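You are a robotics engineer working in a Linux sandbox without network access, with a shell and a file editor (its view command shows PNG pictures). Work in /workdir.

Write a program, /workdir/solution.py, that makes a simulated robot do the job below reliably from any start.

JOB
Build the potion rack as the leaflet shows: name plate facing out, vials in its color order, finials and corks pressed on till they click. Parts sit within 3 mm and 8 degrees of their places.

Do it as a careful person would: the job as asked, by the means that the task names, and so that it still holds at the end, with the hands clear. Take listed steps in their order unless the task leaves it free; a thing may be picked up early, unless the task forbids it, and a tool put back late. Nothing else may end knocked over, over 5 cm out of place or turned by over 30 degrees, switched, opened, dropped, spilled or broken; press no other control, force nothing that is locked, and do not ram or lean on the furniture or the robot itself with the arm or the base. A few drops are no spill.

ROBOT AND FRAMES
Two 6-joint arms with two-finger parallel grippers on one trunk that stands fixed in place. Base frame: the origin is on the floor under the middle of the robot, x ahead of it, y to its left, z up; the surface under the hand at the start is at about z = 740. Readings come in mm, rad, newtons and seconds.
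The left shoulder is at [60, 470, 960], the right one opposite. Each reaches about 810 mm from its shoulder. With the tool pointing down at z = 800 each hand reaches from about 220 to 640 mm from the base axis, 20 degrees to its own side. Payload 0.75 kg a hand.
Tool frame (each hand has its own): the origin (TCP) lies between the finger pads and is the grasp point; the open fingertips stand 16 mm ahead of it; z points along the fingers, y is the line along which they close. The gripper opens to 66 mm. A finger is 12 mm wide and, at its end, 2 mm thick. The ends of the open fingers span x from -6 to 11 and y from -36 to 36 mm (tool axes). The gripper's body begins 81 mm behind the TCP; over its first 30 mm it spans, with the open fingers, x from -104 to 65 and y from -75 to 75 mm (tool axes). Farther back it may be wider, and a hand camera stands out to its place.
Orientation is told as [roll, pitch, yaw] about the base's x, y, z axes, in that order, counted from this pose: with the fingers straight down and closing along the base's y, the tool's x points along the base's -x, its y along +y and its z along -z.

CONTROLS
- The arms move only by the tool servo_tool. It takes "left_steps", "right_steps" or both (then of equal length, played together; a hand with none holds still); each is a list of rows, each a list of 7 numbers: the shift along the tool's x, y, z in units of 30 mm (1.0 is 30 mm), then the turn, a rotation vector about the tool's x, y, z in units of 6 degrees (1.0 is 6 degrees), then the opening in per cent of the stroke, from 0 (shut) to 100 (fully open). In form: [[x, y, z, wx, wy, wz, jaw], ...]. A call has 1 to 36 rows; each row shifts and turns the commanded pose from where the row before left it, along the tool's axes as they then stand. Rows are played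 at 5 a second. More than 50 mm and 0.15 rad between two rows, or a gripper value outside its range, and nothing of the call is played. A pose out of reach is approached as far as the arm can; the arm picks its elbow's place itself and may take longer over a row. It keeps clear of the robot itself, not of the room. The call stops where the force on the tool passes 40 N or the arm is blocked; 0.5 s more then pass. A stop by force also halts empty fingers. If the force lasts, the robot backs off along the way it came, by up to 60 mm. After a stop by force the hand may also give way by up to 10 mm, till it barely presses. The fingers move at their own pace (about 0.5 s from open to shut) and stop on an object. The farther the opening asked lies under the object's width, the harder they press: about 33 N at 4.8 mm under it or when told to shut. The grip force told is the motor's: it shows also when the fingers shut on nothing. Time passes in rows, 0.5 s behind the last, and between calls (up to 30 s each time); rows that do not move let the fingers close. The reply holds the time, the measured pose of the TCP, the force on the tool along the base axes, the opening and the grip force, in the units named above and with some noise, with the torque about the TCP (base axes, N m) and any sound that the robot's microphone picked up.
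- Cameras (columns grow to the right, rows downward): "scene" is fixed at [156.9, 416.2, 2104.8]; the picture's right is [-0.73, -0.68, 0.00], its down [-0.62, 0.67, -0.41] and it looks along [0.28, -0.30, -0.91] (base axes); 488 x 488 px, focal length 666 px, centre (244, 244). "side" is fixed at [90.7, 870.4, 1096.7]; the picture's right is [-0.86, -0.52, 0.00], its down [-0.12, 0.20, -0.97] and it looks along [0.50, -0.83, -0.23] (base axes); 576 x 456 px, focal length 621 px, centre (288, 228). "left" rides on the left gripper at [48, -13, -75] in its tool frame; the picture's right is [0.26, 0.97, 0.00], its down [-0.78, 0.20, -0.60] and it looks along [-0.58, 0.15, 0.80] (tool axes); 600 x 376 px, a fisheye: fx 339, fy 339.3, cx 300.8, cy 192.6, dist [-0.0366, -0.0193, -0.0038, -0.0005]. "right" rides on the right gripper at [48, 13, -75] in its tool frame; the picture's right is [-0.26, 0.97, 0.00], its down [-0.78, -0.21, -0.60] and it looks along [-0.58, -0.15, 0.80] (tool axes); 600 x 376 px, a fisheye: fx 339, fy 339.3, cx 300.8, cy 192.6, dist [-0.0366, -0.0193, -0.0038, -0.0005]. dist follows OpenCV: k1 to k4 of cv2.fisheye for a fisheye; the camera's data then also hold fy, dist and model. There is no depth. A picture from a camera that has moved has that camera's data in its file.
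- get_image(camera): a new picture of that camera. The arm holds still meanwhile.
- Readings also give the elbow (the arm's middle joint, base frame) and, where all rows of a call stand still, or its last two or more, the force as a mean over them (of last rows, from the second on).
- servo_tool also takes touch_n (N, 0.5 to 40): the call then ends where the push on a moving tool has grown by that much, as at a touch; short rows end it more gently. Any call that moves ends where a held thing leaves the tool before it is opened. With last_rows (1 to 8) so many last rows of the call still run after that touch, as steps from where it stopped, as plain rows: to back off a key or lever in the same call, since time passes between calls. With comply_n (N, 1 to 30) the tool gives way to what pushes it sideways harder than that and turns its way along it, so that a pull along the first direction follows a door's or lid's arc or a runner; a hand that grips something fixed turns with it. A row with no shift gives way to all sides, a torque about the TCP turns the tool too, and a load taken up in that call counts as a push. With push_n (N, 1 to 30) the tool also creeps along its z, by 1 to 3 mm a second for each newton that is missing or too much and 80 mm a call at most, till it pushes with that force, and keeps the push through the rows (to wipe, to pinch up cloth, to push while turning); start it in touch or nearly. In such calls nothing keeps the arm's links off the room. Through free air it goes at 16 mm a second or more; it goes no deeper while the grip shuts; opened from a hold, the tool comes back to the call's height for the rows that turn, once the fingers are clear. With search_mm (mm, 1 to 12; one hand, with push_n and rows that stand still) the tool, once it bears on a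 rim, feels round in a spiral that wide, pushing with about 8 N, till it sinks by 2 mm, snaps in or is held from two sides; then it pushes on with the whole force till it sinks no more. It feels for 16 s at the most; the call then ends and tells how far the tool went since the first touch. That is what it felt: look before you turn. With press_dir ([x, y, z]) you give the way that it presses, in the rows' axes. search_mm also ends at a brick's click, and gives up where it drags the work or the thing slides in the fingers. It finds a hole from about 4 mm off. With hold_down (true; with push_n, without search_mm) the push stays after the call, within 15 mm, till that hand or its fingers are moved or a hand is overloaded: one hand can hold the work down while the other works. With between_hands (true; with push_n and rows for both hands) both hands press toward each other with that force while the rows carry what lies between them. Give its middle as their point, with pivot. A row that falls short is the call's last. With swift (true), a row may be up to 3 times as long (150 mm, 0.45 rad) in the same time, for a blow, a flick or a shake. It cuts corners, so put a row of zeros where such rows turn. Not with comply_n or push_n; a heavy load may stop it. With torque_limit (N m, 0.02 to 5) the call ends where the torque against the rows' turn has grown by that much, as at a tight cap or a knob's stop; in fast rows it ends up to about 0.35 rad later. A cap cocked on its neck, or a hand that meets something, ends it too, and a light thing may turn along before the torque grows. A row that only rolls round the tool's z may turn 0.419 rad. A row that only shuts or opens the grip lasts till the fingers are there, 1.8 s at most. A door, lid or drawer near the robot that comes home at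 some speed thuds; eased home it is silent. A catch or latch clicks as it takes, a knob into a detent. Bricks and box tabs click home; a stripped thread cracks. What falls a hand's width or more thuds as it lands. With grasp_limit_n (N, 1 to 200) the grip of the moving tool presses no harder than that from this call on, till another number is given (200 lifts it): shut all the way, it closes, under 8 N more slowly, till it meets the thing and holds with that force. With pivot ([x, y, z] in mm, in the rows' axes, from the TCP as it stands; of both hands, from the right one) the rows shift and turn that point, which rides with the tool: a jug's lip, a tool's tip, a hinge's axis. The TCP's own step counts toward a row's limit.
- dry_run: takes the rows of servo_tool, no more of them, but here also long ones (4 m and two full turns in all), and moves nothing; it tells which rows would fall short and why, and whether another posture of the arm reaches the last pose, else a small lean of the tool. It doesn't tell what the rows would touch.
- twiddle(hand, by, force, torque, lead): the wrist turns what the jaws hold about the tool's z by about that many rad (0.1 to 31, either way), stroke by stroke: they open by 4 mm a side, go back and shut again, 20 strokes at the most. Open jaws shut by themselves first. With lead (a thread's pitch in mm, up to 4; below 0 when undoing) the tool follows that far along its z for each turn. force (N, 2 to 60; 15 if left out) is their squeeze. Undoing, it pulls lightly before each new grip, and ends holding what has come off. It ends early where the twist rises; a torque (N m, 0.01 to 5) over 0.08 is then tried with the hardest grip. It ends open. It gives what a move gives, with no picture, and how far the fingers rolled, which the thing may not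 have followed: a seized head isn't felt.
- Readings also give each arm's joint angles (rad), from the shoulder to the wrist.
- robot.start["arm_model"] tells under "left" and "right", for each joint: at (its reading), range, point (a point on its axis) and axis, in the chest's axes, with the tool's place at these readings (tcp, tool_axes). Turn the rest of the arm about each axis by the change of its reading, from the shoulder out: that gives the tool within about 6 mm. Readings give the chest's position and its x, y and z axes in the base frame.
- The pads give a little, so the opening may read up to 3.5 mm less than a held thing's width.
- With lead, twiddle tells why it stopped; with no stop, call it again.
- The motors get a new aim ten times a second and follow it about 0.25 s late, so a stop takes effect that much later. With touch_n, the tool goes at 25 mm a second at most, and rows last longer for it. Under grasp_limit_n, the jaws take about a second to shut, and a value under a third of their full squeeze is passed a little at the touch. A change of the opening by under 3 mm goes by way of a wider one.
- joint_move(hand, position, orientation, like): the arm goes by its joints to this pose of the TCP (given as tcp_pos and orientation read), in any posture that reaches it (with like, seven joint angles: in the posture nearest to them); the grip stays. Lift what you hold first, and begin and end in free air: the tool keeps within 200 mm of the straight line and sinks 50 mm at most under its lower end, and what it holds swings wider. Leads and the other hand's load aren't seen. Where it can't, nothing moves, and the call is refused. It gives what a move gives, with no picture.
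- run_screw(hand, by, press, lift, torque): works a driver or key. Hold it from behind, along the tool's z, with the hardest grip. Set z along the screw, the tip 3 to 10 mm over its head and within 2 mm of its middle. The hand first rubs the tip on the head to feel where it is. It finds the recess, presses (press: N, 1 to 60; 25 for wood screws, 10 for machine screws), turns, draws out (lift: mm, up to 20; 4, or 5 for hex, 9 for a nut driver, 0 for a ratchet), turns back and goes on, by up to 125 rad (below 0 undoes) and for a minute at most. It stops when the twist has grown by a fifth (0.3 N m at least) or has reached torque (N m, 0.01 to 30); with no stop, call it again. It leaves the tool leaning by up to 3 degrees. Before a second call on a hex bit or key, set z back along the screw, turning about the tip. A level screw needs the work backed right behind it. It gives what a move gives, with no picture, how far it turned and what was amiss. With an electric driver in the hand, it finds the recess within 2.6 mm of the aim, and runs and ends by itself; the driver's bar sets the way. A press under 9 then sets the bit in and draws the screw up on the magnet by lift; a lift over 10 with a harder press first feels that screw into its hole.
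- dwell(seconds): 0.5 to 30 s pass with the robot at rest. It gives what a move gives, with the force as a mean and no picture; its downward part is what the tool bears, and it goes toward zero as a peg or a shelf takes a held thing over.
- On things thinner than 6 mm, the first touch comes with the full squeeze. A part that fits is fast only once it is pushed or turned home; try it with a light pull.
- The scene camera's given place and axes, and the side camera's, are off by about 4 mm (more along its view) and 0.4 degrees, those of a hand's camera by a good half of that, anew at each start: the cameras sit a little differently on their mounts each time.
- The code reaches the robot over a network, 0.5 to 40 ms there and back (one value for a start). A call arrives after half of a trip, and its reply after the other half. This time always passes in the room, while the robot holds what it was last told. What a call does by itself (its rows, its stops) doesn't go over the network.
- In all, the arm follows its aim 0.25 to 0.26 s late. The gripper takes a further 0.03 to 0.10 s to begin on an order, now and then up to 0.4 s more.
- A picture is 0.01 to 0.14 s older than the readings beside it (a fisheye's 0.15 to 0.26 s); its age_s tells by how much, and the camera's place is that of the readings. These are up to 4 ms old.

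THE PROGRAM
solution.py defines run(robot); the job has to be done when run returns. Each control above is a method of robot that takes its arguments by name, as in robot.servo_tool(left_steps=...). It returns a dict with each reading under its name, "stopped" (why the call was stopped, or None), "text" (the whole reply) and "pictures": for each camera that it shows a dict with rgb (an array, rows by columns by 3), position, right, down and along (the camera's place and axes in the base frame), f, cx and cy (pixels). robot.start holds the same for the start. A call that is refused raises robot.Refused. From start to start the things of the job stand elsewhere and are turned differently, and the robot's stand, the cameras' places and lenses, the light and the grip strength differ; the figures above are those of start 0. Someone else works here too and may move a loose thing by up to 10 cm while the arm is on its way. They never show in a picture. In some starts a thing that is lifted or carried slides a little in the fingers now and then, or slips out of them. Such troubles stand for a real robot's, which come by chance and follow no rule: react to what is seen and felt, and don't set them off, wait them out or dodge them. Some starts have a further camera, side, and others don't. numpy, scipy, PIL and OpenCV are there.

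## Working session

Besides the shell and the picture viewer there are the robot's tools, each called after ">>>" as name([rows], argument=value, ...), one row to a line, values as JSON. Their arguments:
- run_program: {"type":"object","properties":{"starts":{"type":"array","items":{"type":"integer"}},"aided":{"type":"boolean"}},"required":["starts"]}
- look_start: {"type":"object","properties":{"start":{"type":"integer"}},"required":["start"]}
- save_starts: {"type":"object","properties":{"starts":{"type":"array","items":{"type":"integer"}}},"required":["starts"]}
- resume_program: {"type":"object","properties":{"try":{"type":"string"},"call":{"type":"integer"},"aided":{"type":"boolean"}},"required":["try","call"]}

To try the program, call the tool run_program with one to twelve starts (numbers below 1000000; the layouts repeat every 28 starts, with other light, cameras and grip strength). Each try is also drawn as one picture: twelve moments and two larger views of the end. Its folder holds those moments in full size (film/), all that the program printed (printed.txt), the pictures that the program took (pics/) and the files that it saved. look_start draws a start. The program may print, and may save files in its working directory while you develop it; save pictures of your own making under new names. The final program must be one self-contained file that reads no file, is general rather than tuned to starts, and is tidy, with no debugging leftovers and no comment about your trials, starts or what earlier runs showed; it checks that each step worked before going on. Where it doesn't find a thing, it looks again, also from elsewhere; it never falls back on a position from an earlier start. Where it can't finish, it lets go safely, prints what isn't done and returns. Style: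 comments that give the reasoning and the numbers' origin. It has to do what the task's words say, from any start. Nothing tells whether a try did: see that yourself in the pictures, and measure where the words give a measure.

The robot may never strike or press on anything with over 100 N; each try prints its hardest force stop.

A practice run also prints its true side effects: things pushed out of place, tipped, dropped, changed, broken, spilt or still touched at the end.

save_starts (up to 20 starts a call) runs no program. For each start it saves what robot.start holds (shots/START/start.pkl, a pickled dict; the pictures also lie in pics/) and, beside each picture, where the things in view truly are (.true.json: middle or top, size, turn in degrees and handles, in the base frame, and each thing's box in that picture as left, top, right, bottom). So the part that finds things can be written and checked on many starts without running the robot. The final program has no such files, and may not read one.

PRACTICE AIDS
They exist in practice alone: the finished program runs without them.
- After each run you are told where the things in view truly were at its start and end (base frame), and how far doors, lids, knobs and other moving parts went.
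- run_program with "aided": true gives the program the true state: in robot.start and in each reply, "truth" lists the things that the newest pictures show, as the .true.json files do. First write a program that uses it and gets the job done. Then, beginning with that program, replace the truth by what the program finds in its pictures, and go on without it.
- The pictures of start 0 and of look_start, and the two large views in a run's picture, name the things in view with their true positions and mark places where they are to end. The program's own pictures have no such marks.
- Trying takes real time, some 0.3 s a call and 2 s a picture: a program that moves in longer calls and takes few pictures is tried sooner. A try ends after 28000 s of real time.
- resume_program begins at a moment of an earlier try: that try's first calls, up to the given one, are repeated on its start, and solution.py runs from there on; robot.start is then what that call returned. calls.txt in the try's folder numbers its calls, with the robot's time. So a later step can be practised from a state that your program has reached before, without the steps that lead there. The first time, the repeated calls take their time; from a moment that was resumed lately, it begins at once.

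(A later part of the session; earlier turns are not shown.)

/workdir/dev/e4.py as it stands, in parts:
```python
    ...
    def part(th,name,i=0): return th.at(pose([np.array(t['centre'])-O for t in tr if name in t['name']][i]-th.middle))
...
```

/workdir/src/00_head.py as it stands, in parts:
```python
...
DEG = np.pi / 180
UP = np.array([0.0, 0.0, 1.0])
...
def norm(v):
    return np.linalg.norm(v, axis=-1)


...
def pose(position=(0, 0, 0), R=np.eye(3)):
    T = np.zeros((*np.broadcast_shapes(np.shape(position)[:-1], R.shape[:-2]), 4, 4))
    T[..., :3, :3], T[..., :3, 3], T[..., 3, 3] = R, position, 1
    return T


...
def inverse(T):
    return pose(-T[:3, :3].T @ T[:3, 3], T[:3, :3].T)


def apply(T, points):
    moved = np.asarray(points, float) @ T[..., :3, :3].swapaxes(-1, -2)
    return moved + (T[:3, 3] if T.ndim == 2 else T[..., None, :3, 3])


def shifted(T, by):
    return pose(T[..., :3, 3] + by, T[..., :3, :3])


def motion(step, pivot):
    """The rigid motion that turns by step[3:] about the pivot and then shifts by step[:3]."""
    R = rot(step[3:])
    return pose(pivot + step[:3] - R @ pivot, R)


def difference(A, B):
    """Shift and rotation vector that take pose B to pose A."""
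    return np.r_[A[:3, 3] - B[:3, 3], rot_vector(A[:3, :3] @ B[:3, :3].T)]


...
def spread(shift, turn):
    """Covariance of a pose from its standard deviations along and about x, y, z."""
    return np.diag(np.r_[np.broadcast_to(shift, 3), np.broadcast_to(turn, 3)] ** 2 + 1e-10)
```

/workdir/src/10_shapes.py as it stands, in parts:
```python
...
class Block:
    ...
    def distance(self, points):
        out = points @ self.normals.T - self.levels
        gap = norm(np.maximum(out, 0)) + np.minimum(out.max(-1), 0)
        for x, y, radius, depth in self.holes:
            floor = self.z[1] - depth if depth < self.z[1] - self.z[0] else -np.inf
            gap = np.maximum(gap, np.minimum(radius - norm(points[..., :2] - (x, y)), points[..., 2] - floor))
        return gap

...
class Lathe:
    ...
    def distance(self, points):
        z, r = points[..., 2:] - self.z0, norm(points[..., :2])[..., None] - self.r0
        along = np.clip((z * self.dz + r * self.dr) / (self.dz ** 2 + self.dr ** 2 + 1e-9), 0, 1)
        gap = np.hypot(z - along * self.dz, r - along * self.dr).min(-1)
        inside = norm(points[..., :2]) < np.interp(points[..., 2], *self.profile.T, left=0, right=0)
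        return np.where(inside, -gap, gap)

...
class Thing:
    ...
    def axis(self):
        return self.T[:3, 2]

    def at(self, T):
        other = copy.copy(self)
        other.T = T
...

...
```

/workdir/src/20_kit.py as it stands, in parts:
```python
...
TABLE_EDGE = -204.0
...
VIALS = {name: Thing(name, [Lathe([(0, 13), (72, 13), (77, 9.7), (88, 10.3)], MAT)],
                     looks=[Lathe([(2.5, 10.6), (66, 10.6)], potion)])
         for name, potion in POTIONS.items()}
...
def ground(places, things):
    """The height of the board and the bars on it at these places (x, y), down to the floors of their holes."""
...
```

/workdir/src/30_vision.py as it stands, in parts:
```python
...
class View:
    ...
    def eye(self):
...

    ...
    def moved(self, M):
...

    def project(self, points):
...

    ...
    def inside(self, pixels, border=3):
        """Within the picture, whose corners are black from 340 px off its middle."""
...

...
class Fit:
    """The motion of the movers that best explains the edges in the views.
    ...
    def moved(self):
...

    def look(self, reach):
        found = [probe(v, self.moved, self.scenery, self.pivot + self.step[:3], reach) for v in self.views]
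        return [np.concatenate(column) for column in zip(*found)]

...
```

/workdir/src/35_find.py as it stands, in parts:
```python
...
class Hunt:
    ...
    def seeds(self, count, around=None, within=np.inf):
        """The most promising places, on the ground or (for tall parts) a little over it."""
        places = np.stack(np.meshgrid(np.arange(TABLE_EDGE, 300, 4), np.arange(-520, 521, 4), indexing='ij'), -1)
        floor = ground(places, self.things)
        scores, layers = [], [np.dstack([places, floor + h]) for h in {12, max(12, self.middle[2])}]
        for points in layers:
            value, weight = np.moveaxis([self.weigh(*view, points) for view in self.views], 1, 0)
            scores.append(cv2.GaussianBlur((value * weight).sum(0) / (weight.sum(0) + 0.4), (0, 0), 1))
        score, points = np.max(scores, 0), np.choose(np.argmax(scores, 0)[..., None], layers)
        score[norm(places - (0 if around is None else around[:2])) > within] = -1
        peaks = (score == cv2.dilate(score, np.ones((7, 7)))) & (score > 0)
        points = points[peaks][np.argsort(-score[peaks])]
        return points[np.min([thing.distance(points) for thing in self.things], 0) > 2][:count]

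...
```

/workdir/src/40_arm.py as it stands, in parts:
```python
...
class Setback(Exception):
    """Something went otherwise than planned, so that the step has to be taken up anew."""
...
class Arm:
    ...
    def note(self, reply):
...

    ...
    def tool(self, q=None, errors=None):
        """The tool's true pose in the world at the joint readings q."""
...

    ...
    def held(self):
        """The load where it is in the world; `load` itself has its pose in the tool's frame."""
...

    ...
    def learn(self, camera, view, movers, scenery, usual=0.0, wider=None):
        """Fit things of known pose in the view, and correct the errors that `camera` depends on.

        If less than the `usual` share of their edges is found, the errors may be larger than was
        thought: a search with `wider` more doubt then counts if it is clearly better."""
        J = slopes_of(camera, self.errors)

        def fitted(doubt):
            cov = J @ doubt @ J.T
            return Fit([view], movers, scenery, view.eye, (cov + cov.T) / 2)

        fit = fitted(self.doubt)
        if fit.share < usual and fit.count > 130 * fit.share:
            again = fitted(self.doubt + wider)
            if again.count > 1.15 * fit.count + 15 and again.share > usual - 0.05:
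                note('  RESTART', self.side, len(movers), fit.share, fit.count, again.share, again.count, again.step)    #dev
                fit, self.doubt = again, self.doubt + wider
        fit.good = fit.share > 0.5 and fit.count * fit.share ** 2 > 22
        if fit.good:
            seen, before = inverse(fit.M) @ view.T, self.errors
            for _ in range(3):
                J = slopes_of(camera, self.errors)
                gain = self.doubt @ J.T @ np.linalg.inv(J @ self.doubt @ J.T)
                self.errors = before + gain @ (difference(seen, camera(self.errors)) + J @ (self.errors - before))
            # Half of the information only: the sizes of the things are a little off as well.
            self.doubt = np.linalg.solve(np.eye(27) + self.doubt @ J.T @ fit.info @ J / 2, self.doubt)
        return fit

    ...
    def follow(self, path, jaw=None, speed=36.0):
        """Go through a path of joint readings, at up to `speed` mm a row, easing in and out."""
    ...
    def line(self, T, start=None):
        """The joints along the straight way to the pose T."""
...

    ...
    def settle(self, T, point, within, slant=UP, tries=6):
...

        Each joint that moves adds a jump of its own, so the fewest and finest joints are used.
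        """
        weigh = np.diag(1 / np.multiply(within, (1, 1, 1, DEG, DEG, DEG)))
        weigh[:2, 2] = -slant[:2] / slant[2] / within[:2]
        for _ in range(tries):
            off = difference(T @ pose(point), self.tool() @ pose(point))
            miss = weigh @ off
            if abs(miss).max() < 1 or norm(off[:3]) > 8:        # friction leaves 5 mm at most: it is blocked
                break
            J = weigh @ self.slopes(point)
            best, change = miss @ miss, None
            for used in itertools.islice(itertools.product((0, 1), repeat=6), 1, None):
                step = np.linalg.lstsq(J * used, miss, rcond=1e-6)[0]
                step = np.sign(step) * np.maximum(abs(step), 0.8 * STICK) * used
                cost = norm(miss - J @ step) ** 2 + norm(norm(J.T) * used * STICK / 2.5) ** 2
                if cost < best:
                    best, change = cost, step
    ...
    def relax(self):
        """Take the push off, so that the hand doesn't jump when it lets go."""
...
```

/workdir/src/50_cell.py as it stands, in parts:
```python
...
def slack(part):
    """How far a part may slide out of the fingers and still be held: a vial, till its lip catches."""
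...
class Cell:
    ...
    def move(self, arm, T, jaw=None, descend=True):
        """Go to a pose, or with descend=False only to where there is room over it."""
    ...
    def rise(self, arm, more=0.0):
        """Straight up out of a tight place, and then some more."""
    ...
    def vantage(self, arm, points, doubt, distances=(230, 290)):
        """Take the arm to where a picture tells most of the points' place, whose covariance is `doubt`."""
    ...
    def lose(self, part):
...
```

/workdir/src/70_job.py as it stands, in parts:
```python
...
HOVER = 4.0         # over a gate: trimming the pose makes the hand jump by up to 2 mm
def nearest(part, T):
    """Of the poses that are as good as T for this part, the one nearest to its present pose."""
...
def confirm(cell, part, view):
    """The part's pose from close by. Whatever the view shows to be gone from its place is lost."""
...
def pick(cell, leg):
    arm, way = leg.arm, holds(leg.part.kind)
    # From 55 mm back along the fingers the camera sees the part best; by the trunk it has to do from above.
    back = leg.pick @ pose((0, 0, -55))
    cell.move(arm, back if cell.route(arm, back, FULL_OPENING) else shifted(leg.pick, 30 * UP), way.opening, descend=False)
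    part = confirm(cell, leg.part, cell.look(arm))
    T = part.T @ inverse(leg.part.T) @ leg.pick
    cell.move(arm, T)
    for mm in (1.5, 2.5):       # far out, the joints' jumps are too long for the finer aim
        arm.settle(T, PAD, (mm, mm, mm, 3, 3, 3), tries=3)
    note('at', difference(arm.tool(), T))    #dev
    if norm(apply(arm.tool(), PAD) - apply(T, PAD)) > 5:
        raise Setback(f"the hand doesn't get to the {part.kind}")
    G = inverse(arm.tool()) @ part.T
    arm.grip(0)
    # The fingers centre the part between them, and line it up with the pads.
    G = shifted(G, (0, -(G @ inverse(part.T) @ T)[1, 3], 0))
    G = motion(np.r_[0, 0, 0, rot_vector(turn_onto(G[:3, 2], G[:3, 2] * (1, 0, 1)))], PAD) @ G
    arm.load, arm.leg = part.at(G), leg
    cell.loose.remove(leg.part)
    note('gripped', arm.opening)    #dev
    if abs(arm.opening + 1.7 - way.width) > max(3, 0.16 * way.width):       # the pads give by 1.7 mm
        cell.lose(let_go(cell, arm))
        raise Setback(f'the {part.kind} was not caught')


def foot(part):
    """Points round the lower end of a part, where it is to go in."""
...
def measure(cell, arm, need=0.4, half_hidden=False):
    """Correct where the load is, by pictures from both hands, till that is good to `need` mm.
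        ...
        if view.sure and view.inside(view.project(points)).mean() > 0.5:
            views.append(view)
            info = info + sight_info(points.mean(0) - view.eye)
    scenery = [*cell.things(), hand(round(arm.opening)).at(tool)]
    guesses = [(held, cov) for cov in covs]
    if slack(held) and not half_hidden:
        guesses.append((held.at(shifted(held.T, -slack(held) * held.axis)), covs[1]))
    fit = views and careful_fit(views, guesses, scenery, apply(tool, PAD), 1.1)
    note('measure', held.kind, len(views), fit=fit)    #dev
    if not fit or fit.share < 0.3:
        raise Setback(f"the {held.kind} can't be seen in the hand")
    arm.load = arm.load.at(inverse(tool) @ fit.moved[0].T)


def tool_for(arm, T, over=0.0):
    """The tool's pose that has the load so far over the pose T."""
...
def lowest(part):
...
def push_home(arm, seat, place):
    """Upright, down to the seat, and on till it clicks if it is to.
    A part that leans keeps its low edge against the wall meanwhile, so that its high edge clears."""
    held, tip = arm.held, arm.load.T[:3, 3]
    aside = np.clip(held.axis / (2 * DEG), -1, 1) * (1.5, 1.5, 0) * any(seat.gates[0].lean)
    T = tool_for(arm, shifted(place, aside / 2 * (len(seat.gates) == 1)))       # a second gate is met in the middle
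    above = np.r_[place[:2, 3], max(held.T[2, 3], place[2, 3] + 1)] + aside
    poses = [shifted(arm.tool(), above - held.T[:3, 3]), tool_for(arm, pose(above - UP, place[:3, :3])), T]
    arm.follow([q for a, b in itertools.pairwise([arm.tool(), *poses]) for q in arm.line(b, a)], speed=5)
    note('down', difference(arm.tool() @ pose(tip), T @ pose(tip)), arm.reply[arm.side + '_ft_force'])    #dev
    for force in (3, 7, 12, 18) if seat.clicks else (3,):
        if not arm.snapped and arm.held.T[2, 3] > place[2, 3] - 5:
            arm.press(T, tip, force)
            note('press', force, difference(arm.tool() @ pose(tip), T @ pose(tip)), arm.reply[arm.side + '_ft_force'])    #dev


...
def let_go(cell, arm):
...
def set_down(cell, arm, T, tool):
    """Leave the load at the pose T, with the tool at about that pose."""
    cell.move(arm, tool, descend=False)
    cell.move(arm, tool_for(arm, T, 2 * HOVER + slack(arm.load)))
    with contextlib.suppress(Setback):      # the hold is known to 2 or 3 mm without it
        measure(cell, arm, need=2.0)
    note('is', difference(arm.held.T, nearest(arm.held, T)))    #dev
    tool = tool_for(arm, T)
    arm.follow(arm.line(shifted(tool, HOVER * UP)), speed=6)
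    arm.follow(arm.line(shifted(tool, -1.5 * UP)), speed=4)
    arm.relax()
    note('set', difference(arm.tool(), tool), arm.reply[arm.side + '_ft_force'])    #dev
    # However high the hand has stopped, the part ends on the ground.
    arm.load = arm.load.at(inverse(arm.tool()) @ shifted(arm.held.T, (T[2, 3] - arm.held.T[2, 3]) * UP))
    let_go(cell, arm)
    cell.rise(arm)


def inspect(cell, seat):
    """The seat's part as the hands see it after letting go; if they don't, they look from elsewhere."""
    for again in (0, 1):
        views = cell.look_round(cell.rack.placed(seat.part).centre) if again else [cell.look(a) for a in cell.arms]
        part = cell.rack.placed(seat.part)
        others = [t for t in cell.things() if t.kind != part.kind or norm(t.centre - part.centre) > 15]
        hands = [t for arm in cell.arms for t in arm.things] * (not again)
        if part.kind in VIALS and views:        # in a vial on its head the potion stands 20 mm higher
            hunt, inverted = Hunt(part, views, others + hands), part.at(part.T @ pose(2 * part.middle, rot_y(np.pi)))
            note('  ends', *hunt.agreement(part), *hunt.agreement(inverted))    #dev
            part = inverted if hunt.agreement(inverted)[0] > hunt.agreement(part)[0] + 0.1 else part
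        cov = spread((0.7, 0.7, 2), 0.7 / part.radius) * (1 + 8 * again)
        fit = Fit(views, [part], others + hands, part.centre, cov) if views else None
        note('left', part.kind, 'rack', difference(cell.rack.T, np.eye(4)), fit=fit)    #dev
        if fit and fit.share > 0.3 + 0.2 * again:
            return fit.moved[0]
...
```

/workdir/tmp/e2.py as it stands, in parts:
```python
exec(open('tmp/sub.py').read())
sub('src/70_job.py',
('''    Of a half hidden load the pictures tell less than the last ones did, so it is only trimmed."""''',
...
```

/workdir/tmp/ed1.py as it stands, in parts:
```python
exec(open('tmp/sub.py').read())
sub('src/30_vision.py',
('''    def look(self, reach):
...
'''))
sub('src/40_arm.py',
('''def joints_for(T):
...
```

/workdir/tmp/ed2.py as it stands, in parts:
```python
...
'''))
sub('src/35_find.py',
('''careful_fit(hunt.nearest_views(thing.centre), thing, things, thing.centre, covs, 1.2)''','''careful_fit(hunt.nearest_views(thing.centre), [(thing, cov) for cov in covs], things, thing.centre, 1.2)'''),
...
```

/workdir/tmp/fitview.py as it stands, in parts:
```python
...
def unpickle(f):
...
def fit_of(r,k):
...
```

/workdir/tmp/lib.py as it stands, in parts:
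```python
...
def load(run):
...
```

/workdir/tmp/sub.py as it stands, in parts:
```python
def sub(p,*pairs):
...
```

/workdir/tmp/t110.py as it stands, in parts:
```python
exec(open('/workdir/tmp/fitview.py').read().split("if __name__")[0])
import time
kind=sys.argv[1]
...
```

```bash
cd /workdir && sed -i 's/^import time/import time,os/' tmp/t110.py && time OMP_NUM_THREADS=1 timeout 550 python3 tmp/t110.py cork 023
```

```text
023_start113 #43 508/555@120 #46 437/474@135 #49 427/497@150 #52 366/464@150 #55 1130/1000@60 #57 370/274@90
023_start114 #46 555/542@135 #49 309/370@120 #52 594/678@165 #55 619/608@-180 #58 553/644@150
023_start119 #48 629/651@-165 #51 659/742@150 #54 572/683@150 #57 624/636@-180 #60 573/541@135
023_start120 #57 528/562@135 #60 484/516@120 #63 569/679@165 #66 430/434@-180 #69 153/151@-165 #71 516/482@150
023_start121 #48 381/399@-180 #51 428/489@165 #54 547/558@-180 #57 300/293@-165 #59 962/904@135 #62 604/691@120 #64 190/234@-150 #66 222/232@120
023_start130 #50 643/671@150 #53 383/486@-180 #56 578/600@-180 #59 568/612@-180 #62 629/586@135
023_start131 #47 458/497@-180 #50 647/715@165 #53 652/636@165 #56 593/662@-180 #59 337/401@-165 #62 360/446@-180 #65 491/546@-165 #68 578/551@135
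023_start132 #52 450/482@165 #53 517/542@165 #54 608/655@-180 #57 242/276@150 #60 288/346@-180 #63 314/336@150 #66 582/481@90
023_start133 #49 507/521@120 #52 471/515@-180 #55 415/466@150 #58 707/693@-180 #61 426/367@165 #63 322/303@105
023_start139 #1 610/598@90 #52 471/467@165 #55 362/398@135 #58 483/509@165 #62 683/645@135 #65 499/478@135
real	0m54.204s
user	0m50.522s
sys	0m3.553s
```

```bash
cd /workdir && cat > tmp/t111.py <<'E'
exec(open('/workdir/tmp/fitview.py').read().split("if __name__")[0])
import time,os
kind=sys.argv[1]
for r in sys.argv[2:]:
  for rd in sorted(glob.glob(f'/workdir/runs/{r}*')):
    r=os.path.basename(rd)
    if not os.path.exists(rd+'/fits.pkl'): continue
    o=[]
    for k,d in enumerate(unpickle(rd+'/fits.pkl')):
        if d['tag']=='measure' and d['movers'][0][0]==kind:
            V,M,S,p,cov,step=fit_of(r,k); part=M[0]; tool=S[-1].T
            f0=Fit(V,M,S,p,cov)
            axes=np.kron(np.eye(2), tool[:3, :3])
            cov2=axes @ spread((4, 0.5, 4), np.array([0.8, 15, 0.8]) * DEG) @ axes.T
            c=apply(part.T,(0,0,15))
            F=[Fit(V,[part.at(motion(np.r_[0,0,0,a*DEG*tool[:3,1]],c)@part.T)],S,p,cov2) for a in range(0,360,45)]
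            b=max(range(1,8),key=lambda i:F[i].count*F[i].share)
            ang=np.degrees(np.arccos(np.clip(F[b].moved[0].axis@f0.moved[0].axis,-1,1)))
            o.append('#%d %d(%.2f) %d(%.2f)/%d(%.2f)@%.0f'%(k,f0.count,f0.share,F[0].count,F[0].share,F[b].count,F[b].share,ang))
    print(r,*o,sep=' | ',flush=True)
E
time OMP_NUM_THREADS=1 timeout 550 python3 tmp/t111.py cork 023
```

```text
023_start113 | #43 44(0.72) 39(0.56)/52(0.41)@177 | #46 56(0.80) 53(0.77)/30(0.56)@126 | #49 38(0.95) 37(0.95)/31(0.62)@29 | #52 39(0.81) 43(0.83)/55(0.63)@148 | #55 115(0.84) 114(0.83)/115(0.84)@0 | #57 67(0.79) 66(0.79)/42(0.52)@15
023_start114 | #46 42(0.68) 42(0.68)/24(0.50)@62 | #49 35(0.59) 35(0.60)/35(0.49)@103 | #52 47(0.84) 47(0.87)/38(0.57)@137 | #55 40(0.93) 41(0.93)/50(0.43)@179 | #58 60(0.72) 60(0.72)/65(0.54)@175
023_start119 | #48 45(0.62) 42(0.61)/39(0.47)@103 | #51 34(0.63) 37(0.67)/43(0.49)@79 | #54 43(0.88) 32(0.65)/43(0.51)@151 | #57 43(0.91) 43(0.91)/43(0.42)@155 | #60 73(0.80) 73(0.80)/49(0.45)@175
023_start120 | #57 47(0.76) 46(0.74)/34(0.56)@32 | #60 44(0.71) 45(0.74)/31(0.54)@131 | #63 47(0.85) 48(0.86)/47(0.84)@0 | #66 26(0.96) 26(0.96)/32(0.42)@169 | #69 28(1.00) 29(1.00)/23(0.77)@83 | #71 55(0.64) 54(0.64)/42(0.43)@177
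023_start121 | #48 31(0.53) 29(0.54)/33(0.58)@15 | #51 42(0.79) 43(0.80)/40(0.43)@179 | #54 36(0.86) 43(0.84)/39(0.48)@154 | #57 30(0.88) 32(0.86)/20(0.67)@64 | #59 83(0.77) 83(0.77)/64(0.40)@177 | #62 46(0.45) 50(0.50)/50(0.49)@5 | #64 16(0.50) 17(0.71)/24(0.49)@175 | #66 66(0.80) 54(0.65)/40(0.52)@27
023_start130 | #50 40(0.66) 40(0.67)/44(0.48)@151 | #53 42(0.69) 46(0.71)/45(0.49)@179 | #56 40(0.98) 41(0.98)/55(0.50)@180 | #59 39(0.95) 41(0.95)/34(0.61)@98 | #62 70(0.80) 71(0.80)/48(0.47)@79
023_start131 | #47 44(0.68) 43(0.67)/33(0.58)@62 | #50 50(0.74) 51(0.78)/50(0.46)@176 | #53 39(0.95) 39(0.95)/32(0.67)@90 | #56 42(0.75) 41(0.76)/43(0.45)@163 | #59 35(0.53) 38(0.58)/68(0.69)@168 | #62 30(0.46) 30(0.43)/45(0.52)@177 | #65 31(0.53) 24(0.34)/41(0.46)@112 | #68 34(0.59) 34(0.60)/82(0.71)@177
023_start132 | #52 35(0.85) 35(0.85)/37(0.79)@3 | #53 36(0.84) 37(0.84)/30(0.75)@110 | #54 31(0.67) 34(0.71)/56(0.50)@177 | #57 53(0.85) 54(0.87)/49(0.83)@1 | #60 33(0.75) 33(0.77)/37(0.41)@100 | #63 57(0.84) 57(0.84)/62(0.50)@179 | #66 80(0.85) 81(0.87)/64(0.52)@178
023_start133 | #49 49(0.67) 51(0.78)/48(0.52)@76 | #52 48(0.83) 50(0.82)/47(0.54)@179 | #55 49(0.79) 50(0.79)/49(0.49)@177 | #58 44(0.96) 43(0.91)/36(0.47)@67 | #61 40(0.67) 40(0.67)/40(0.67)@0 | #63 70(0.92) 66(0.88)/39(0.48)@23
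023_start139 | #1 37(0.74) 37(0.74)/26(0.67)@53 | #52 41(0.67) 41(0.67)/33(0.52)@22 | #55 48(0.74) 47(0.72)/49(0.52)@177 | #58 40(0.87) 41(0.87)/38(0.47)@180 | #62 65(0.74) 66(0.75)/53(0.42)@175 | #65 70(0.76) 70(0.74)/62(0.53)@178
real	1m6.866s
user	1m6.677s
sys	0m0.068s
```

```bash
cd /workdir && OMP_NUM_THREADS=1 timeout 200 python3 tmp/fitview.py 023_start131 35 56 59 60 62
```

```text
(no output)
```

View /workdir/tmp/a.png

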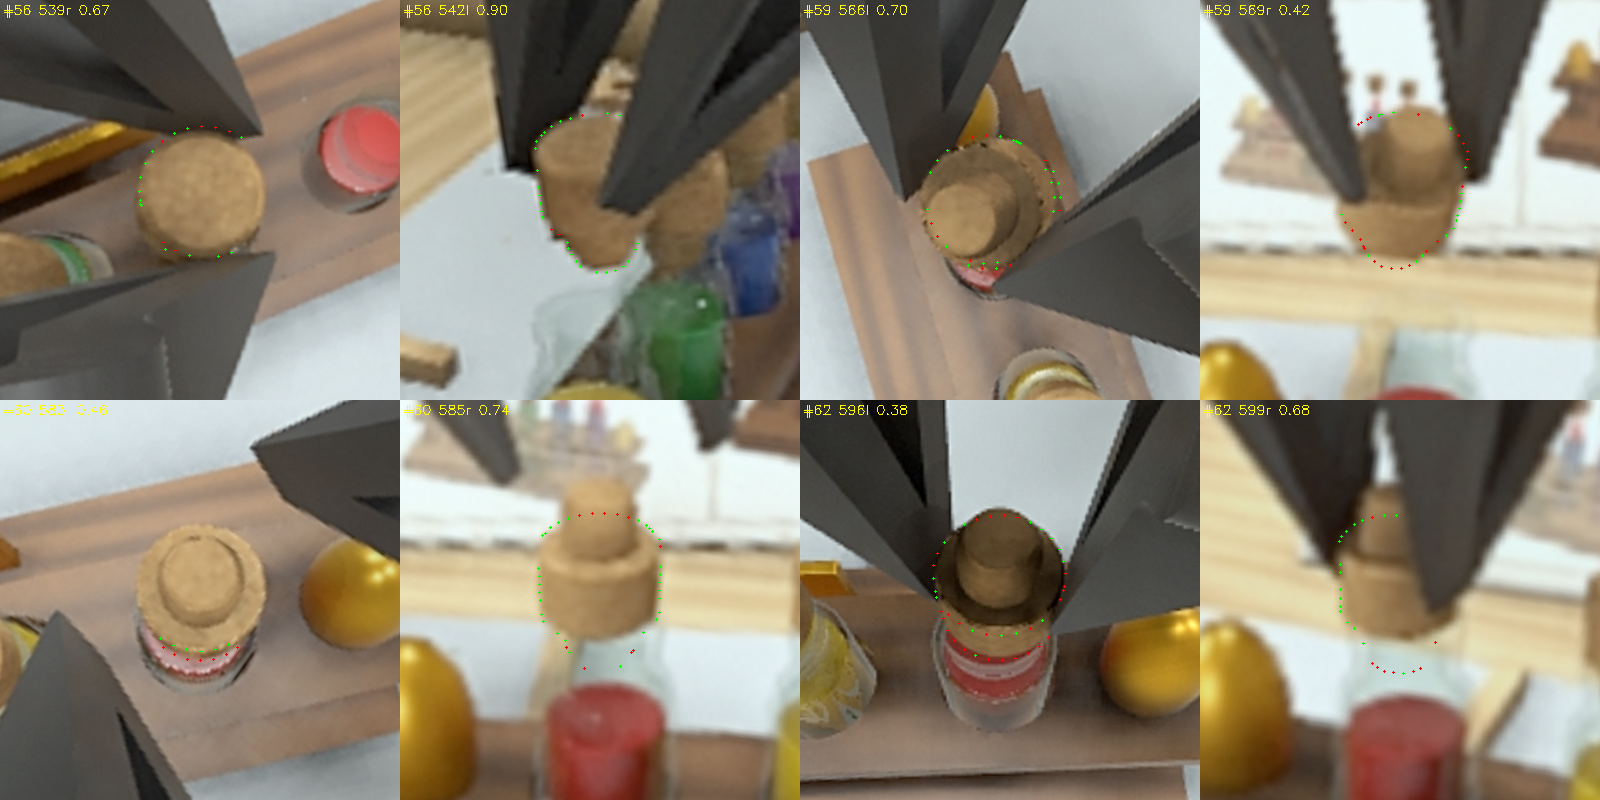

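```bash
cd /workdir && cat runs/02[0-3]*/log.txt | grep ' confirm ' | awk '{for(i=1;i<=NF;i++) if($i=="n") n=$(i+1); k=$4; c[k]++; if(n<15) l[k]++} END{for(k in c) print k,c[k],l[k]+0}'; cat runs/02[0-3]*/log.txt | grep ' confirm ' | awk '{for(i=1;i<=NF;i++) if($i=="n") n=$(i+1); if(n<15) print}' | cut -c1-150 | head -40; cat runs/02[0-3]*/log.txt | grep -A3 ' confirm cork' | grep gripped | awk '{printf "%.0f\n",$4}' | sort -n | uniq -c
```

```text
finial 85 2
purple 59 3
red 37 0
yellow 38 2
rail 35 0
plate 36 2
cork 204 85
post 84 2
blue 47 1
green 42 1
 421   795 confirm cork fit#53 [421] share 0.00 n 0 [0.0 0.0 0.0 | 0.0 0.0 0.0] | est-true [-0.1 -0.7 -0.0] tilt 0
 465   878 confirm cork fit#59 [465] share 0.60 n 12 [0.3 0.0 0.0 | -0.0 -0.0 -0.0] | est-true [0.3 -0.6 0.0] tilt 0
 491   916 confirm cork fit#62 [491] share 0.00 n 0 [0.0 0.0 0.0 | 0.0 0.0 0.0] | est-true [-0.1 -0.5 -0.0] tilt 0
 516   962 confirm cork fit#65 [516] share 0.00 n 0 [0.0 0.0 0.0 | 0.0 0.0 0.0] | est-true [0.1 0.8 0.2] tilt 0
 531   991 confirm cork fit#68 [531] share 1.00 n 10 [-0.1 0.2 0.0 | -0.0 0.0 -0.0] | est-true [-0.1 -0.4 0.0] tilt 0
 506   871 confirm cork fit#61 [506] share 1.00 n 11 [0.6 0.3 -0.0 | 0.0 -0.0 0.0] | est-true [0.0 0.2 -0.0] tilt 0
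 579  1001 confirm cork fit#70 [579] share 1.00 n 9 [0.2 -0.1 0.0 | 0.0 0.0 0.0] | est-true [0.2 -0.7 0.0] tilt 0
 606  1060 confirm cork fit#73 [606] share 0.00 n 0 [0.0 0.0 0.0 | 0.0 0.0 0.0] | est-true [-0.4 -0.4 -0.0] tilt 180
 418   797 confirm cork fit#52 [418] share 0.00 n 0 [0.0 0.0 0.0 | 0.0 0.0 0.0] | est-true [-0.0 -0.7 -0.0] tilt 0
 443   840 confirm cork fit#55 [443] share 0.00 n 0 [0.0 0.0 0.0 | 0.0 0.0 0.0] | est-true [-0.1 -0.3 -0.0] tilt 0
 465   879 confirm cork fit#58 [465] share 0.00 n 0 [0.0 0.0 0.0 | 0.0 0.0 0.0] | est-true [0.0 -0.3 -0.0] tilt 0
 490   919 confirm cork fit#61 [490] share 0.00 n 0 [0.0 0.0 0.0 | 0.0 0.0 0.0] | est-true [-0.0 -0.4 -0.0] tilt 0
  77   154 confirm post fit#8 [77] share 0.44 n 14 [-0.0 0.3 0.0 | 0.0 0.0 0.0] | est-true [-0.2 0.5 0.0] tilt 0
 396   763 confirm cork fit#52 [396] share 0.00 n 0 [0.0 0.0 0.0 | 0.0 0.0 0.0] | est-true [-0.2 -1.0 -0.0] tilt 0
 442   857 confirm cork fit#58 [442] share 0.00 n 0 [0.0 0.0 0.0 | 0.0 0.0 0.0] | est-true [-0.0 -0.4 -0.0] tilt 0
 465   913 confirm cork fit#61 [465] share 0.00 n 0 [0.0 0.0 0.0 | 0.0 0.0 0.0] | est-true [-0.1 -0.4 -0.0] tilt 0
 393   750 confirm cork fit#51 [393] share 0.00 n 0 [0.0 0.0 0.0 | 0.0 0.0 0.0] | est-true [-0.2 -0.8 -0.0] tilt 0
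 430   808 confirm cork fit#57 [430] share 0.00 n 0 [0.0 0.0 0.0 | 0.0 0.0 0.0] | est-true [0.2 -0.2 -0.0] tilt 0
 455   855 confirm cork fit#60 [455] share 0.00 n 0 [0.0 0.0 0.0 | 0.0 0.0 0.0] | est-true [-0.4 -0.4 -0.0] tilt 0
 475   897 confirm cork fit#63 [475] share 0.00 n 0 [0.0 0.0 0.0 | 0.0 0.0 0.0] | est-true [0.0 -0.1 -0.0] tilt 0
 436   850 confirm cork fit#55 [436] share 0.00 n 0 [0.0 0.0 0.0 | 0.0 0.0 0.0] | est-true [-0.1 -0.7 -0.0] tilt 0
 423   834 confirm cork fit#53 [423] share 0.00 n 0 [0.0 0.0 0.0 | 0.0 0.0 0.0] | est-true [0.0 -0.9 -0.0] tilt 0
 553  1014 confirm cork fit#70 [553] share 0.00 n 0 [0.0 0.0 0.0 | 0.0 0.0 0.0] | est-true [0.5 -0.4 -0.5] tilt 90
  47    87 confirm plate fit#0 [47] share 0.31 n 8 [-0.9 -0.2 -0.0 | -0.0 0.0 -0.2] | est-true [-0.9 -0.2 -0.0] tilt 0
 559   935 confirm cork fit#56 [559] share 0.47 n 7 [0.1 0.2 0.0 | -0.0 0.0 0.0] | est-true [0.2 -0.2 0.0] tilt 0
 638  1060 confirm cork fit#65 [638] share 0.00 n 0 [0.0 0.0 0.0 | 0.0 0.0 0.0] | est-true [-0.2 -1.0 -0.0] tilt 0
 284   480 confirm yellow fit#27 [284] share 0.45 n 13 [0.0 -0.2 -0.2 | -0.6 -0.0 0.4] | est-true [1.2 -19.3 1.7] tilt 90
 610  1033 confirm cork fit#56 [610] share 0.88 n 7 [-0.2 0.0 -0.0 | -0.0 0.0 0.0] | est-true [0.1 -0.4 -0.0] tilt 0
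 690  1171 confirm cork fit#65 [690] share 0.00 n 0 [0.0 0.0 0.0 | 0.0 0.0 0.0] | est-true [-0.1 -0.6 -0.0] tilt 0
 976  1596 confirm cork fit#92 [976] share 0.00 n 0 [0.0 0.0 0.0 | 0.0 0.0 0.0] | est-true [2.0 -3.0 -11.2] tilt 0
1111  1775 confirm cork fit#107 [1111] share 0.00 n 0 [0.0 0.0 0.0 | 0.0 0.0 0.0] | est-true [0.4 -0.8 -2.2] tilt 0
 723  1283 confirm cork fit#71 [723] share 0.93 n 14 [-0.3 0.5 0.0 | -0.0 -0.0 -0.0] | est-true [-0.3 -0.1 0.0] tilt 0
 751  1337 confirm cork fit#74 [751] share 0.00 n 0 [0.0 0.0 0.0 | 0.0 0.0 0.0] | est-true [-0.2 -0.9 -0.0] tilt 0
 542   959 confirm cork fit#53 [542] share 0.29 n 2 [-0.6 -0.2 -0.0 | -0.0 0.0 0.0] | est-true [-0.9 -0.6 -0.0] tilt 0
 465   772 confirm cork fit#47 [465] share 0.67 n 6 [-0.1 0.2 0.0 | 0.0 0.0 0.0] | est-true [0.0 -0.8 0.0] tilt 0
 572   965 confirm cork fit#60 [572] share 1.00 n 12 [-0.6 -0.1 -0.0 | 0.0 -0.0 -0.0] | est-true [-0.4 -0.3 -1.0] tilt 0
 534   926 confirm cork fit#52 [534] share 0.71 n 5 [-0.2 -0.3 -0.0 | -0.0 0.0 0.0] | est-true [-0.1 -0.7 -0.0] tilt 0
 559   979 confirm cork fit#55 [559] share 1.00 n 7 [0.3 0.0 -0.0 | 0.0 -0.0 0.0] | est-true [0.2 -0.3 -1.0] tilt 0
 617  1110 confirm cork fit#61 [617] share 0.00 n 0 [0.0 0.0 0.0 | 0.0 0.0 0.0] | est-true [-0.0 -0.0 -0.0] tilt 180
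 666  1219 confirm cork fit#66 [666] share 0.00 n 0 [0.0 0.0 0.0 | 0.0 0.0 0.0] | est-true [-0.2 1.5 0.0] tilt 0
      2 0
      1 12
      1 18
     82 19
    110 20
```

```bash
cd /workdir && for f in runs/02[0-3]*/log.txt; do grep -v -E 'look|TEXT' $f | grep -B2 ' set ' | grep measure | awk -v f=$(basename $(dirname $f)) '{s=0; for(i=1;i<=NF;i++) if($i=="share") s=$(i+1); printf "%s:%s ", $4, s}'; done; echo; time OMP_NUM_THREADS=1 timeout 550 python3 tmp/t111.py finial 023 022 | cut -c1-230
```

```text
post:0.73 blue:0.81 purple:0.93 post:0.54 green:0.67 purple:0.91 cork:0.92 finial:0.63 purple:0.94 post:0.77 blue:0.84 purple:0.85 post:0.51 finial:0.77 blue:0.90 purple:0.91 post:0.88 yellow:0.73 green:0.99 finial:0.49 blue:0.51 post:0.54 red:0.79 purple:0.87 cork:0.52 post:0.56 finial:0.64 purple:0.94 yellow:0.89 cork:0.80 cork:0.86 post:0.60 finial:0.54 purple:0.99 cork:0.62 finial:0.47 blue:0.78 purple:0.93 finial:0.68 purple:0.78 cork:0.91 cork:0.71 cork:0.91 cork:0.84 cork:0.73 cork:0.67 blue:0.99 purple:0.99 cork:0.77 green:0.94 finial:0.51 yellow:0.91 green:0.90 blue:0.88 purple:0.96 green:0.92 blue:0.99 post:0.98 red:0.70 purple:1.00 post:0.66 finial:0.69 blue:0.96 post:0.57 purple:0.78 post:0.54 finial:0.42 cork:0.83 finial:0.58 purple:0.57 purple:1.00 finial:0.69 blue:0.69 finial:0.61 blue:0.98 purple:1.00 cork:1.00 finial:0.92 cork:0.89 cork:0.49 cork:0.50 finial:0.56 blue:0.85 post:0.73 blue:0.71 purple:0.85 post:0.56 purple:0.00 cork:0.63 cork:0.73 finial:0.60 purple:0.95 purple:0.76 
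023_start113 | #19 75(0.80) 75(0.81)/67(0.66)@11 | #22 25(0.42) 33(0.54)/39(0.62)@81 | #24 69(0.80) 69(0.80)/43(0.63)@20
023_start114 | #20 57(0.67) 53(0.60)/52(0.65)@2 | #23 42(0.56) 42(0.50)/46(0.58)@171 | #25 55(0.73) 57(0.74)/71(0.73)@9
023_start119 | #23 49(0.77) 49(0.77)/41(0.55)@21 | #26 47(0.69) 52(0.73)/51(0.74)@5 | #28 57(0.68) 55(0.66)/63(0.65)@3
023_start120 | #26 49(0.70) 54(0.70)/51(0.47)@89 | #29 36(0.61) 33(0.58)/42(0.54)@75 | #31 52(0.63) 53(0.64)/45(0.51)@15
023_start121 | #23 46(0.61) 45(0.59)/33(0.53)@31 | #26 22(0.92) 22(0.96)/25(0.86)@43 | #28 76(0.75) 77(0.73)/77(0.74)@0
023_start130 | #19 41(0.56) 46(0.64)/36(0.57)@165 | #22 36(0.56) 35(0.56)/30(0.60)@160 | #24 51(0.73) 51(0.73)/47(0.52)@98
023_start131 | #26 62(0.76) 63(0.77)/42(0.55)@9 | #29 60(0.77) 64(0.82)/65(0.76)@11
023_start132 | #25 55(0.77) 55(0.76)/36(0.72)@40 | #28 33(0.56) 32(0.52)/43(0.54)@27
023_start133 | #21 48(0.75) 49(0.75)/27(0.59)@36 | #24 77(0.82) 77(0.80)/77(0.81)@0
023_start139 | #20 69(0.78) 67(0.75)/65(0.67)@1 | #23 36(0.58) 45(0.66)/43(0.63)@2 | #25 52(0.76) 51(0.74)/36(0.61)@168
022_start116 | #24 61(0.74) 62(0.76)/61(0.74)@0 | #27 29(0.49) 29(0.51)/32(0.45)@94 | #29 70(0.80) 71(0.83)/73(0.82)@1
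022_start117 | #20 61(0.75) 50(0.69)/47(0.73)@19 | #23 61(0.75) 57(0.72)/56(0.73)@0
022_start118 | #20 37(0.66) 36(0.64)/32(0.58)@23 | #23 59(0.60) 57(0.60)/63(0.66)@0
022_start124 | #19 65(0.78) 68(0.80)/64(0.79)@0 | #22 70(0.74) 64(0.67)/65(0.70)@1
022_start128 | #23 65(0.78) 63(0.78)/43(0.55)@10 | #26 48(0.70) 50(0.69)/47(0.59)@18
022_start134 | #22 70(0.80) 67(0.81)/35(0.59)@20 | #25 51(0.63) 53(0.63)/50(0.60)@8 | #27 61(0.71) 65(0.76)/54(0.64)@43
022_start136 | #24 71(0.82) 68(0.78)/68(0.78)@1 | #27 59(0.80) 58(0.78)/39(0.49)@15
022_start137 | #21 53(0.69) 55(0.70)/57(0.63)@3 | #24 56(0.67) 55(0.66)/51(0.63)@4
real	0m46.807s
user	0m46.169s
sys	0m0.165s
```

```bash
cd /workdir && grep 'fit#22 ' runs/023_start113/log.txt | cut -c1-170; sed -e 's/for a in range(0,360,45)\]/for a in (0,180)]/; s/b=max(range(1,8).*/b=1/; s/(0,0,15)/part.middle/' tmp/t111.py > tmp/t112.py; OMP_NUM_THREADS=1 timeout 550 python3 tmp/t112.py post 023 022 | cut -c1-200;  OMP_NUM_THREADS=1 timeout 500 python3 tmp/t111.py cork 022 021 | python3 -c "
import sys,re
for l in sys.stdin:
    p=l.split(' | ')
    for q in p[1:]:
        m=re.match(r'#(\d+) (\d+)\((.*?)\) (\d+)\((.*?)\)/(\d+)\((.*?)\)@(\d+)',q); k,n0,s0,n1,s1,n2,s2,a=map(float,m.groups())
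        w0=n0*s0**2; w2=n2*s2**2
        if a>40 and w2>1.1*w0: print(p[0],q.strip(),round(w2/(w0+1e-9),1))
"
```

```text
 236   380 measure finial 1 fit#22 [236] share 0.42 n 25 [1.9 -2.7 3.2 | 0.1 0.2 -0.9] in hand [20.0 1.3 1.0]
023_start113 | #6 80(0.52) 81(0.52)/63(0.47)@178 | #7 86(0.59) 85(0.58)/59(0.38)@168 | #10 142(0.63) 140(0.63)/81(0.39)@174 | #11 135(0.61) 133(0.60)/109(0.56)@177
023_start114 | #6 73(0.53) 53(0.39)/54(0.45)@178 | #7 60(0.43) 58(0.41)/34(0.30)@179 | #10 72(0.47) 60(0.43)/51(0.42)@180 | #11 83(0.54) 82(0.53)/55(0.46)@179 | #12 76(0.52) 77(0.52)/53(0.34)@163
023_start119 | #7 82(0.49) 81(0.49)/45(0.34)@179 | #8 92(0.55) 91(0.55)/49(0.34)@174 | #11 165(0.64) 168(0.65)/93(0.38)@179 | #12 147(0.66) 147(0.66)/125(0.63)@176
023_start120 | #5 74(0.51) 70(0.49)/34(0.31)@176 | #6 78(0.52) 80(0.53)/39(0.35)@176 | #7 87(0.56) 86(0.55)/43(0.36)@177 | #8 78(0.50) 81(0.51)/46(0.37)@178 | #9 76(0.49) 81(0.51)/36(0.28)@177 | #10 7
023_start121 | #5 64(0.46) 63(0.46)/51(0.39)@177 | #6 73(0.53) 74(0.53)/55(0.47)@177 | #7 69(0.51) 72(0.53)/47(0.41)@178 | #8 66(0.47) 67(0.48)/51(0.44)@177 | #9 75(0.52) 73(0.51)/41(0.38)@177 | #10 7
023_start130 | #6 73(0.48) 61(0.42)/57(0.49)@178 | #7 92(0.62) 93(0.62)/45(0.41)@179 | #10 84(0.54) 87(0.55)/56(0.43)@179 | #11 79(0.52) 75(0.49)/37(0.33)@174
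023_start131 | #6 81(0.53) 85(0.55)/55(0.41)@179 | #7 89(0.56) 91(0.58)/51(0.40)@178 | #8 95(0.62) 100(0.66)/48(0.37)@174 | #11 159(0.62) 163(0.63)/100(0.42)@179 | #12 119(0.66) 119(0.66)/97(0.63)@178
023_start132 | #7 88(0.58) 83(0.57)/58(0.45)@178 | #8 82(0.54) 75(0.52)/34(0.41)@169 | #11 136(0.74) 133(0.73)/76(0.42)@178 | #14 134(0.73) 142(0.73)/121(0.75)@180 | #15 131(0.70) 117(0.64)/107(0.77)@
023_start133 | #5 87(0.56) 88(0.56)/59(0.48)@180 | #6 96(0.61) 96(0.62)/48(0.47)@174 | #7 85(0.59) 87(0.61)/48(0.44)@174 | #10 84(0.59) 81(0.55)/69(0.58)@179 | #12 71(0.51) 74(0.52)/55(0.44)@178 | #13
023_start139 | #7 65(0.42) 63(0.41)/42(0.36)@178 | #8 78(0.49) 78(0.50)/66(0.57)@175 | #11 98(0.60) 95(0.58)/42(0.35)@180 | #12 81(0.51) 75(0.53)/46(0.39)@173
022_start116 | #8 85(0.52) 83(0.50)/64(0.42)@179 | #9 86(0.54) 88(0.55)/52(0.38)@180 | #10 88(0.59) 88(0.59)/36(0.30)@175 | #13 101(0.64) 104(0.65)/54(0.42)@178 | #14 118(0.70) 118(0.69)/92(0.74)@176
022_start117 | #7 108(0.63) 108(0.62)/68(0.43)@176 | #8 115(0.57) 115(0.57)/66(0.39)@168 | #11 94(0.72) 94(0.72)/73(0.66)@180 | #12 115(0.78) 117(0.79)/85(0.73)@180
022_start118 | #5 89(0.59) 90(0.60)/58(0.36)@174 | #6 80(0.53) 78(0.52)/45(0.31)@178 | #7 83(0.58) 83(0.58)/51(0.41)@177 | #10 89(0.83) 88(0.83)/91(0.79)@179 | #11 65(0.79) 66(0.80)/57(0.77)@179 | #12
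022_start124 | #6 76(0.48) 77(0.48)/46(0.37)@179 | #7 77(0.52) 76(0.52)/33(0.34)@169 | #10 96(0.64) 96(0.64)/90(0.66)@180 | #11 87(0.69) 88(0.70)/84(0.74)@179
022_start128 | #5 88(0.55) 88(0.55)/63(0.48)@180 | #6 85(0.53) 85(0.52)/44(0.34)@177 | #7 95(0.49) 95(0.49)/64(0.38)@174 | #8 108(0.55) 106(0.55)/50(0.32)@175 | #11 56(0.98) 55(0.98)/31(0.61)@180 | #1
022_start134 | #6 67(0.49) 70(0.50)/61(0.45)@176 | #7 87(0.57) 87(0.56)/44(0.37)@177 | #10 88(0.66) 85(0.64)/71(0.55)@180 | #12 84(0.52) 84(0.53)/58(0.42)@178 | #13 89(0.55) 74(0.51)/52(0.43)@177 | #1
022_start136 | #7 79(0.49) 78(0.49)/62(0.43)@180 | #8 89(0.55) 92(0.56)/67(0.53)@178 | #11 142(0.64) 132(0.57)/88(0.43)@169 | #13 91(0.56) 90(0.56)/50(0.38)@179 | #14 84(0.52) 86(0.52)/67(0.44)@179 | 
022_start137 | #5 69(0.47) 69(0.48)/65(0.50)@176 | #6 82(0.54) 82(0.54)/44(0.39)@178 | #9 77(0.55) 73(0.52)/52(0.39)@177 | #11 82(0.78) 82(0.78)/58(0.62)@179 | #12 68(0.74) 68(0.73)/62(0.73)@180 | #13
021_start109 #105 29(0.33) 37(0.44)/40(0.43)@90 2.3
021_start109 #108 13(0.57) 23(0.62)/22(0.55)@42 1.6
021_start94 #92 30(0.73) 30(0.73)/30(0.81)@58 1.2
```

```bash
cd /workdir && cat > tmp/e1.py <<'E'
exec(open('tmp/sub.py').read())
sub('src/70_job.py',
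('''    note('measure', held.kind, len(views), fit=fit)    #dev
''','''    if fit and held.kind in ('cork', 'post'):       # one that lay may have had its ends mixed up
        turns = [motion(np.r_[0, 0, 0, a * DEG * tool[:3, 1]], held.centre) for a in range(90, 271, 45)]
        other = max((Fit(views, [held.at(M @ held.T)], scenery, held.centre, covs[1]) for M in turns), key=Fit.worth)
        fit = other if other.share > 0.5 and other.worth() > 1.6 * fit.worth() + 2 else fit
    note('measure', held.kind, len(views), fit=fit)    #dev
'''),
('''    """Leave the load at the pose T, with the tool at about that pose."""
    cell.move(arm, tool, descend=False)
    cell.move(arm, tool_for(arm, T, 2 * HOVER + slack(arm.load)))
    with contextlib.suppress(Setback):      # the hold is known to 2 or 3 mm without it
        measure(cell, arm, need=2.0)
    note('is', difference(arm.held.T, nearest(arm.held, T)))    #dev
    tool = tool_for(arm, T)
    arm.follow(arm.line(shifted(tool, HOVER * UP)), speed=6)
    arm.follow(arm.line(shifted(tool, -1.5 * UP)), speed=4)
    arm.relax()
    note('set', difference(arm.tool(), tool), arm.reply[arm.side + '_ft_force'])    #dev
    # However high the hand has stopped, the part ends on the ground.
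    arm.load = arm.load.at(inverse(arm.tool()) @ shifted(arm.held.T, (T[2, 3] - arm.held.T[2, 3]) * UP))
    let_go(cell, arm)
    cell.rise(arm)
''','''    """Leave the load at the pose T, with the tool at about that pose.
    A load that is held quite otherwise than planned is left as it hangs, and has to be found anew."""
    floor, sure = lowest(arm.load.at(T)), True

    def as_planned():
        return (tool @ arm.load.T)[:3, 2] @ T[:3, 2] > np.cos(45 * DEG)

    def aim(height):
        if as_planned():
            return tool_for(arm, T, height)
        return shifted(tool, (floor + height - lowest(arm.load.at(tool @ arm.load.T))) * UP)

    cell.move(arm, tool, descend=False)
    cell.move(arm, aim(2 * HOVER + slack(arm.load)))
    try:
        measure(cell, arm, need=2.0)
    except Setback:         # the hold is known to 2 or 3 mm without it, unless something is amiss
        sure = False
    note('is', difference(arm.held.T, nearest(arm.held, T)), as_planned())    #dev
    arm.follow(arm.line(aim(HOVER)), speed=6)
    arm.follow(arm.line(aim(-1.5)), speed=4)
    arm.relax()
    note('set', difference(arm.tool(), aim(0)), arm.reply[arm.side + '_ft_force'])    #dev
    # However high the hand has stopped, the part ends on the ground.
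    sure, drop = sure and as_planned(), arm.held.T[2, 3] - (aim(0) @ arm.load.T)[2, 3]
    arm.load = arm.load.at(inverse(arm.tool()) @ shifted(arm.held.T, -drop * UP))
    part = let_go(cell, arm)
    cell.rise(arm)
    if not sure:
        cell.lose(part)
        raise Setback(f"the {part.kind} wasn't held as planned")
'''),
('''    arm.follow([q for a, b in itertools.pairwise([arm.tool(), *poses]) for q in arm.line(b, a)], speed=5)
    note('down', difference(arm.tool() @ pose(tip), T @ pose(tip)), arm.reply[arm.side + '_ft_force'])    #dev
    for force in (3, 7, 12, 18) if seat.clicks else (3,):
        if not arm.snapped and arm.held.T[2, 3] > place[2, 3] - 5:
''','''    # A long way down begins with 14 mm, to try: if the part is caught after all, that presses with 11 N.
    trial = shifted(T, (above[2] - place[2, 3] - 14) * UP)
    for leg in [poses] if above[2] < place[2, 3] + 22 else [[*poses[:2], trial], [T]]:
        arm.follow([q for a, b in itertools.pairwise([arm.tool(), *leg]) for q in arm.line(b, a)], speed=5)
        note('down', difference(arm.tool() @ pose(tip), leg[-1] @ pose(tip)), arm.reply[arm.side + '_ft_force'])    #dev
        if arm.tool()[2, 3] > leg[-1][2, 3] + 9 and leg[-1] is trial:
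            return
    for force in (3, 7, 12, 18) if seat.clicks else (3,):
        if not arm.snapped and -5 < arm.held.T[2, 3] - place[2, 3] < 14:
'''),
('''    part = confirm(cell, leg.part, cell.look(arm))
''','''    view = cell.look(arm)
    if not view.inside(view.project(leg.part.centre), 25) and cell.vantage(arm.other, foot(leg.part), np.eye(3)):
        view = cell.look(arm.other)
    part = confirm(cell, leg.part, view)
'''),
)
sub('src/30_vision.py',
('''    def look(self, reach):
        found =''','''    def worth(self):
        """To compare fits of different poses: a wrong one may find as many edges, but misses more."""
        return self.count * self.share ** 2

    def look(self, reach):
        found ='''))
sub('src/40_arm.py',
('fit.good = fit.share > 0.5 and fit.count * fit.share ** 2 > 22','fit.good = fit.share > 0.5 and fit.worth() > 22'),
('''            if abs(miss).max() < 1 or norm(off[:3]) > 8:        # friction leaves 5 mm at most: it is blocked
''','''            # Friction leaves 5 mm, and a long move may sag by 9; beyond that the hand is blocked.
            if abs(miss).max() < 1 or norm(off[:3]) > (14 if off[2] > 0 else 8):
'''))
sub('src/35_find.py',
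('''        """The most promising places, on the ground or (for tall parts) a little over it."""
        places = np.stack(np.meshgrid(np.arange(TABLE_EDGE, 300, 4), np.arange(-520, 521, 4), indexing='ij'), -1)
        floor = ground(places, self.things)
        scores, layers = [], [np.dstack([places, floor + h]) for h in {12, max(12, self.middle[2])}]
''','''        """The most promising places: on the ground, for tall parts a little over it, or on top of the rack."""
        places = np.stack(np.meshgrid(np.arange(TABLE_EDGE, 300, 4), np.arange(-520, 521, 4), indexing='ij'), -1)
        floor = top = ground(places, self.things)
        for thing in (t for t in self.things if t.kind == 'rail' or t.kind in VIALS):
            z = np.full_like(floor, apply(thing.T, thing.corners)[:, 2].max())
            top = np.where((z > np.maximum(top, 800)) & (thing.distance(np.dstack([places, z])) < 3), z, top)
        scores, layers = [], [np.dstack([places, z]) for z in (floor + 12, floor + max(12, self.middle[2]), top + 12)]
'''))
E
python3 tmp/e1.py; grep -n "def centre" -A4 src/10_shapes.py; grep -n "class Thing" -A32 src/10_shapes.py; cat dev/hooks.py | sed -n 1,200p | grep -n "resume" 
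```

```text
173:    def centre(self):
174-        return apply(self.T, self.middle)
175-
176-    @property
177-    def axis(self):
161:class Thing:
162-    """Shapes at a pose T. `looks` is what the cameras see of it, where that differs (glass)."""
163-
164-    def __init__(self, kind, shapes, T=np.eye(4), looks=None):
165-        self.kind, self.shapes, self.T = kind, shapes, T
166-        self.looks = shapes if looks is None else looks
167-        self.material = self.looks[0].material
168-        self.corners = np.vstack([s.corners for s in shapes])
169-        self.middle = (self.corners.min(0) + self.corners.max(0)) / 2
170-        self.radius = norm(self.corners - self.middle).max()
171-
172-    @property
173-    def centre(self):
174-        return apply(self.T, self.middle)
175-
176-    @property
177-    def axis(self):
178-        return self.T[:3, 2]
179-
180-    def at(self, T):
181-        other = copy.copy(self)
182-        other.T = T
183-        return other
184-
185-    def distance(self, points):
186-        local = apply(inverse(self.T), points)
187-        return np.min([s.distance(local) for s in self.shapes], 0)
188-
189-
190-def gaps(points, things, far=25.0):
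191-    """How far each point is from the nearest of the things, or `far` if it is farther."""
192-    flat = points.reshape(-1, 3)
193-    found, low, high = np.full(len(flat), float(far)), flat.min(0), flat.max(0)
1:# ---- dev hooks: logging, state dumps, resume
4:CFG=dict(steps=None,resume=None,stop=None); CFG.update(globals().get('DEV',{}))
88:    t0=time.time(); r=CFG['resume']
```

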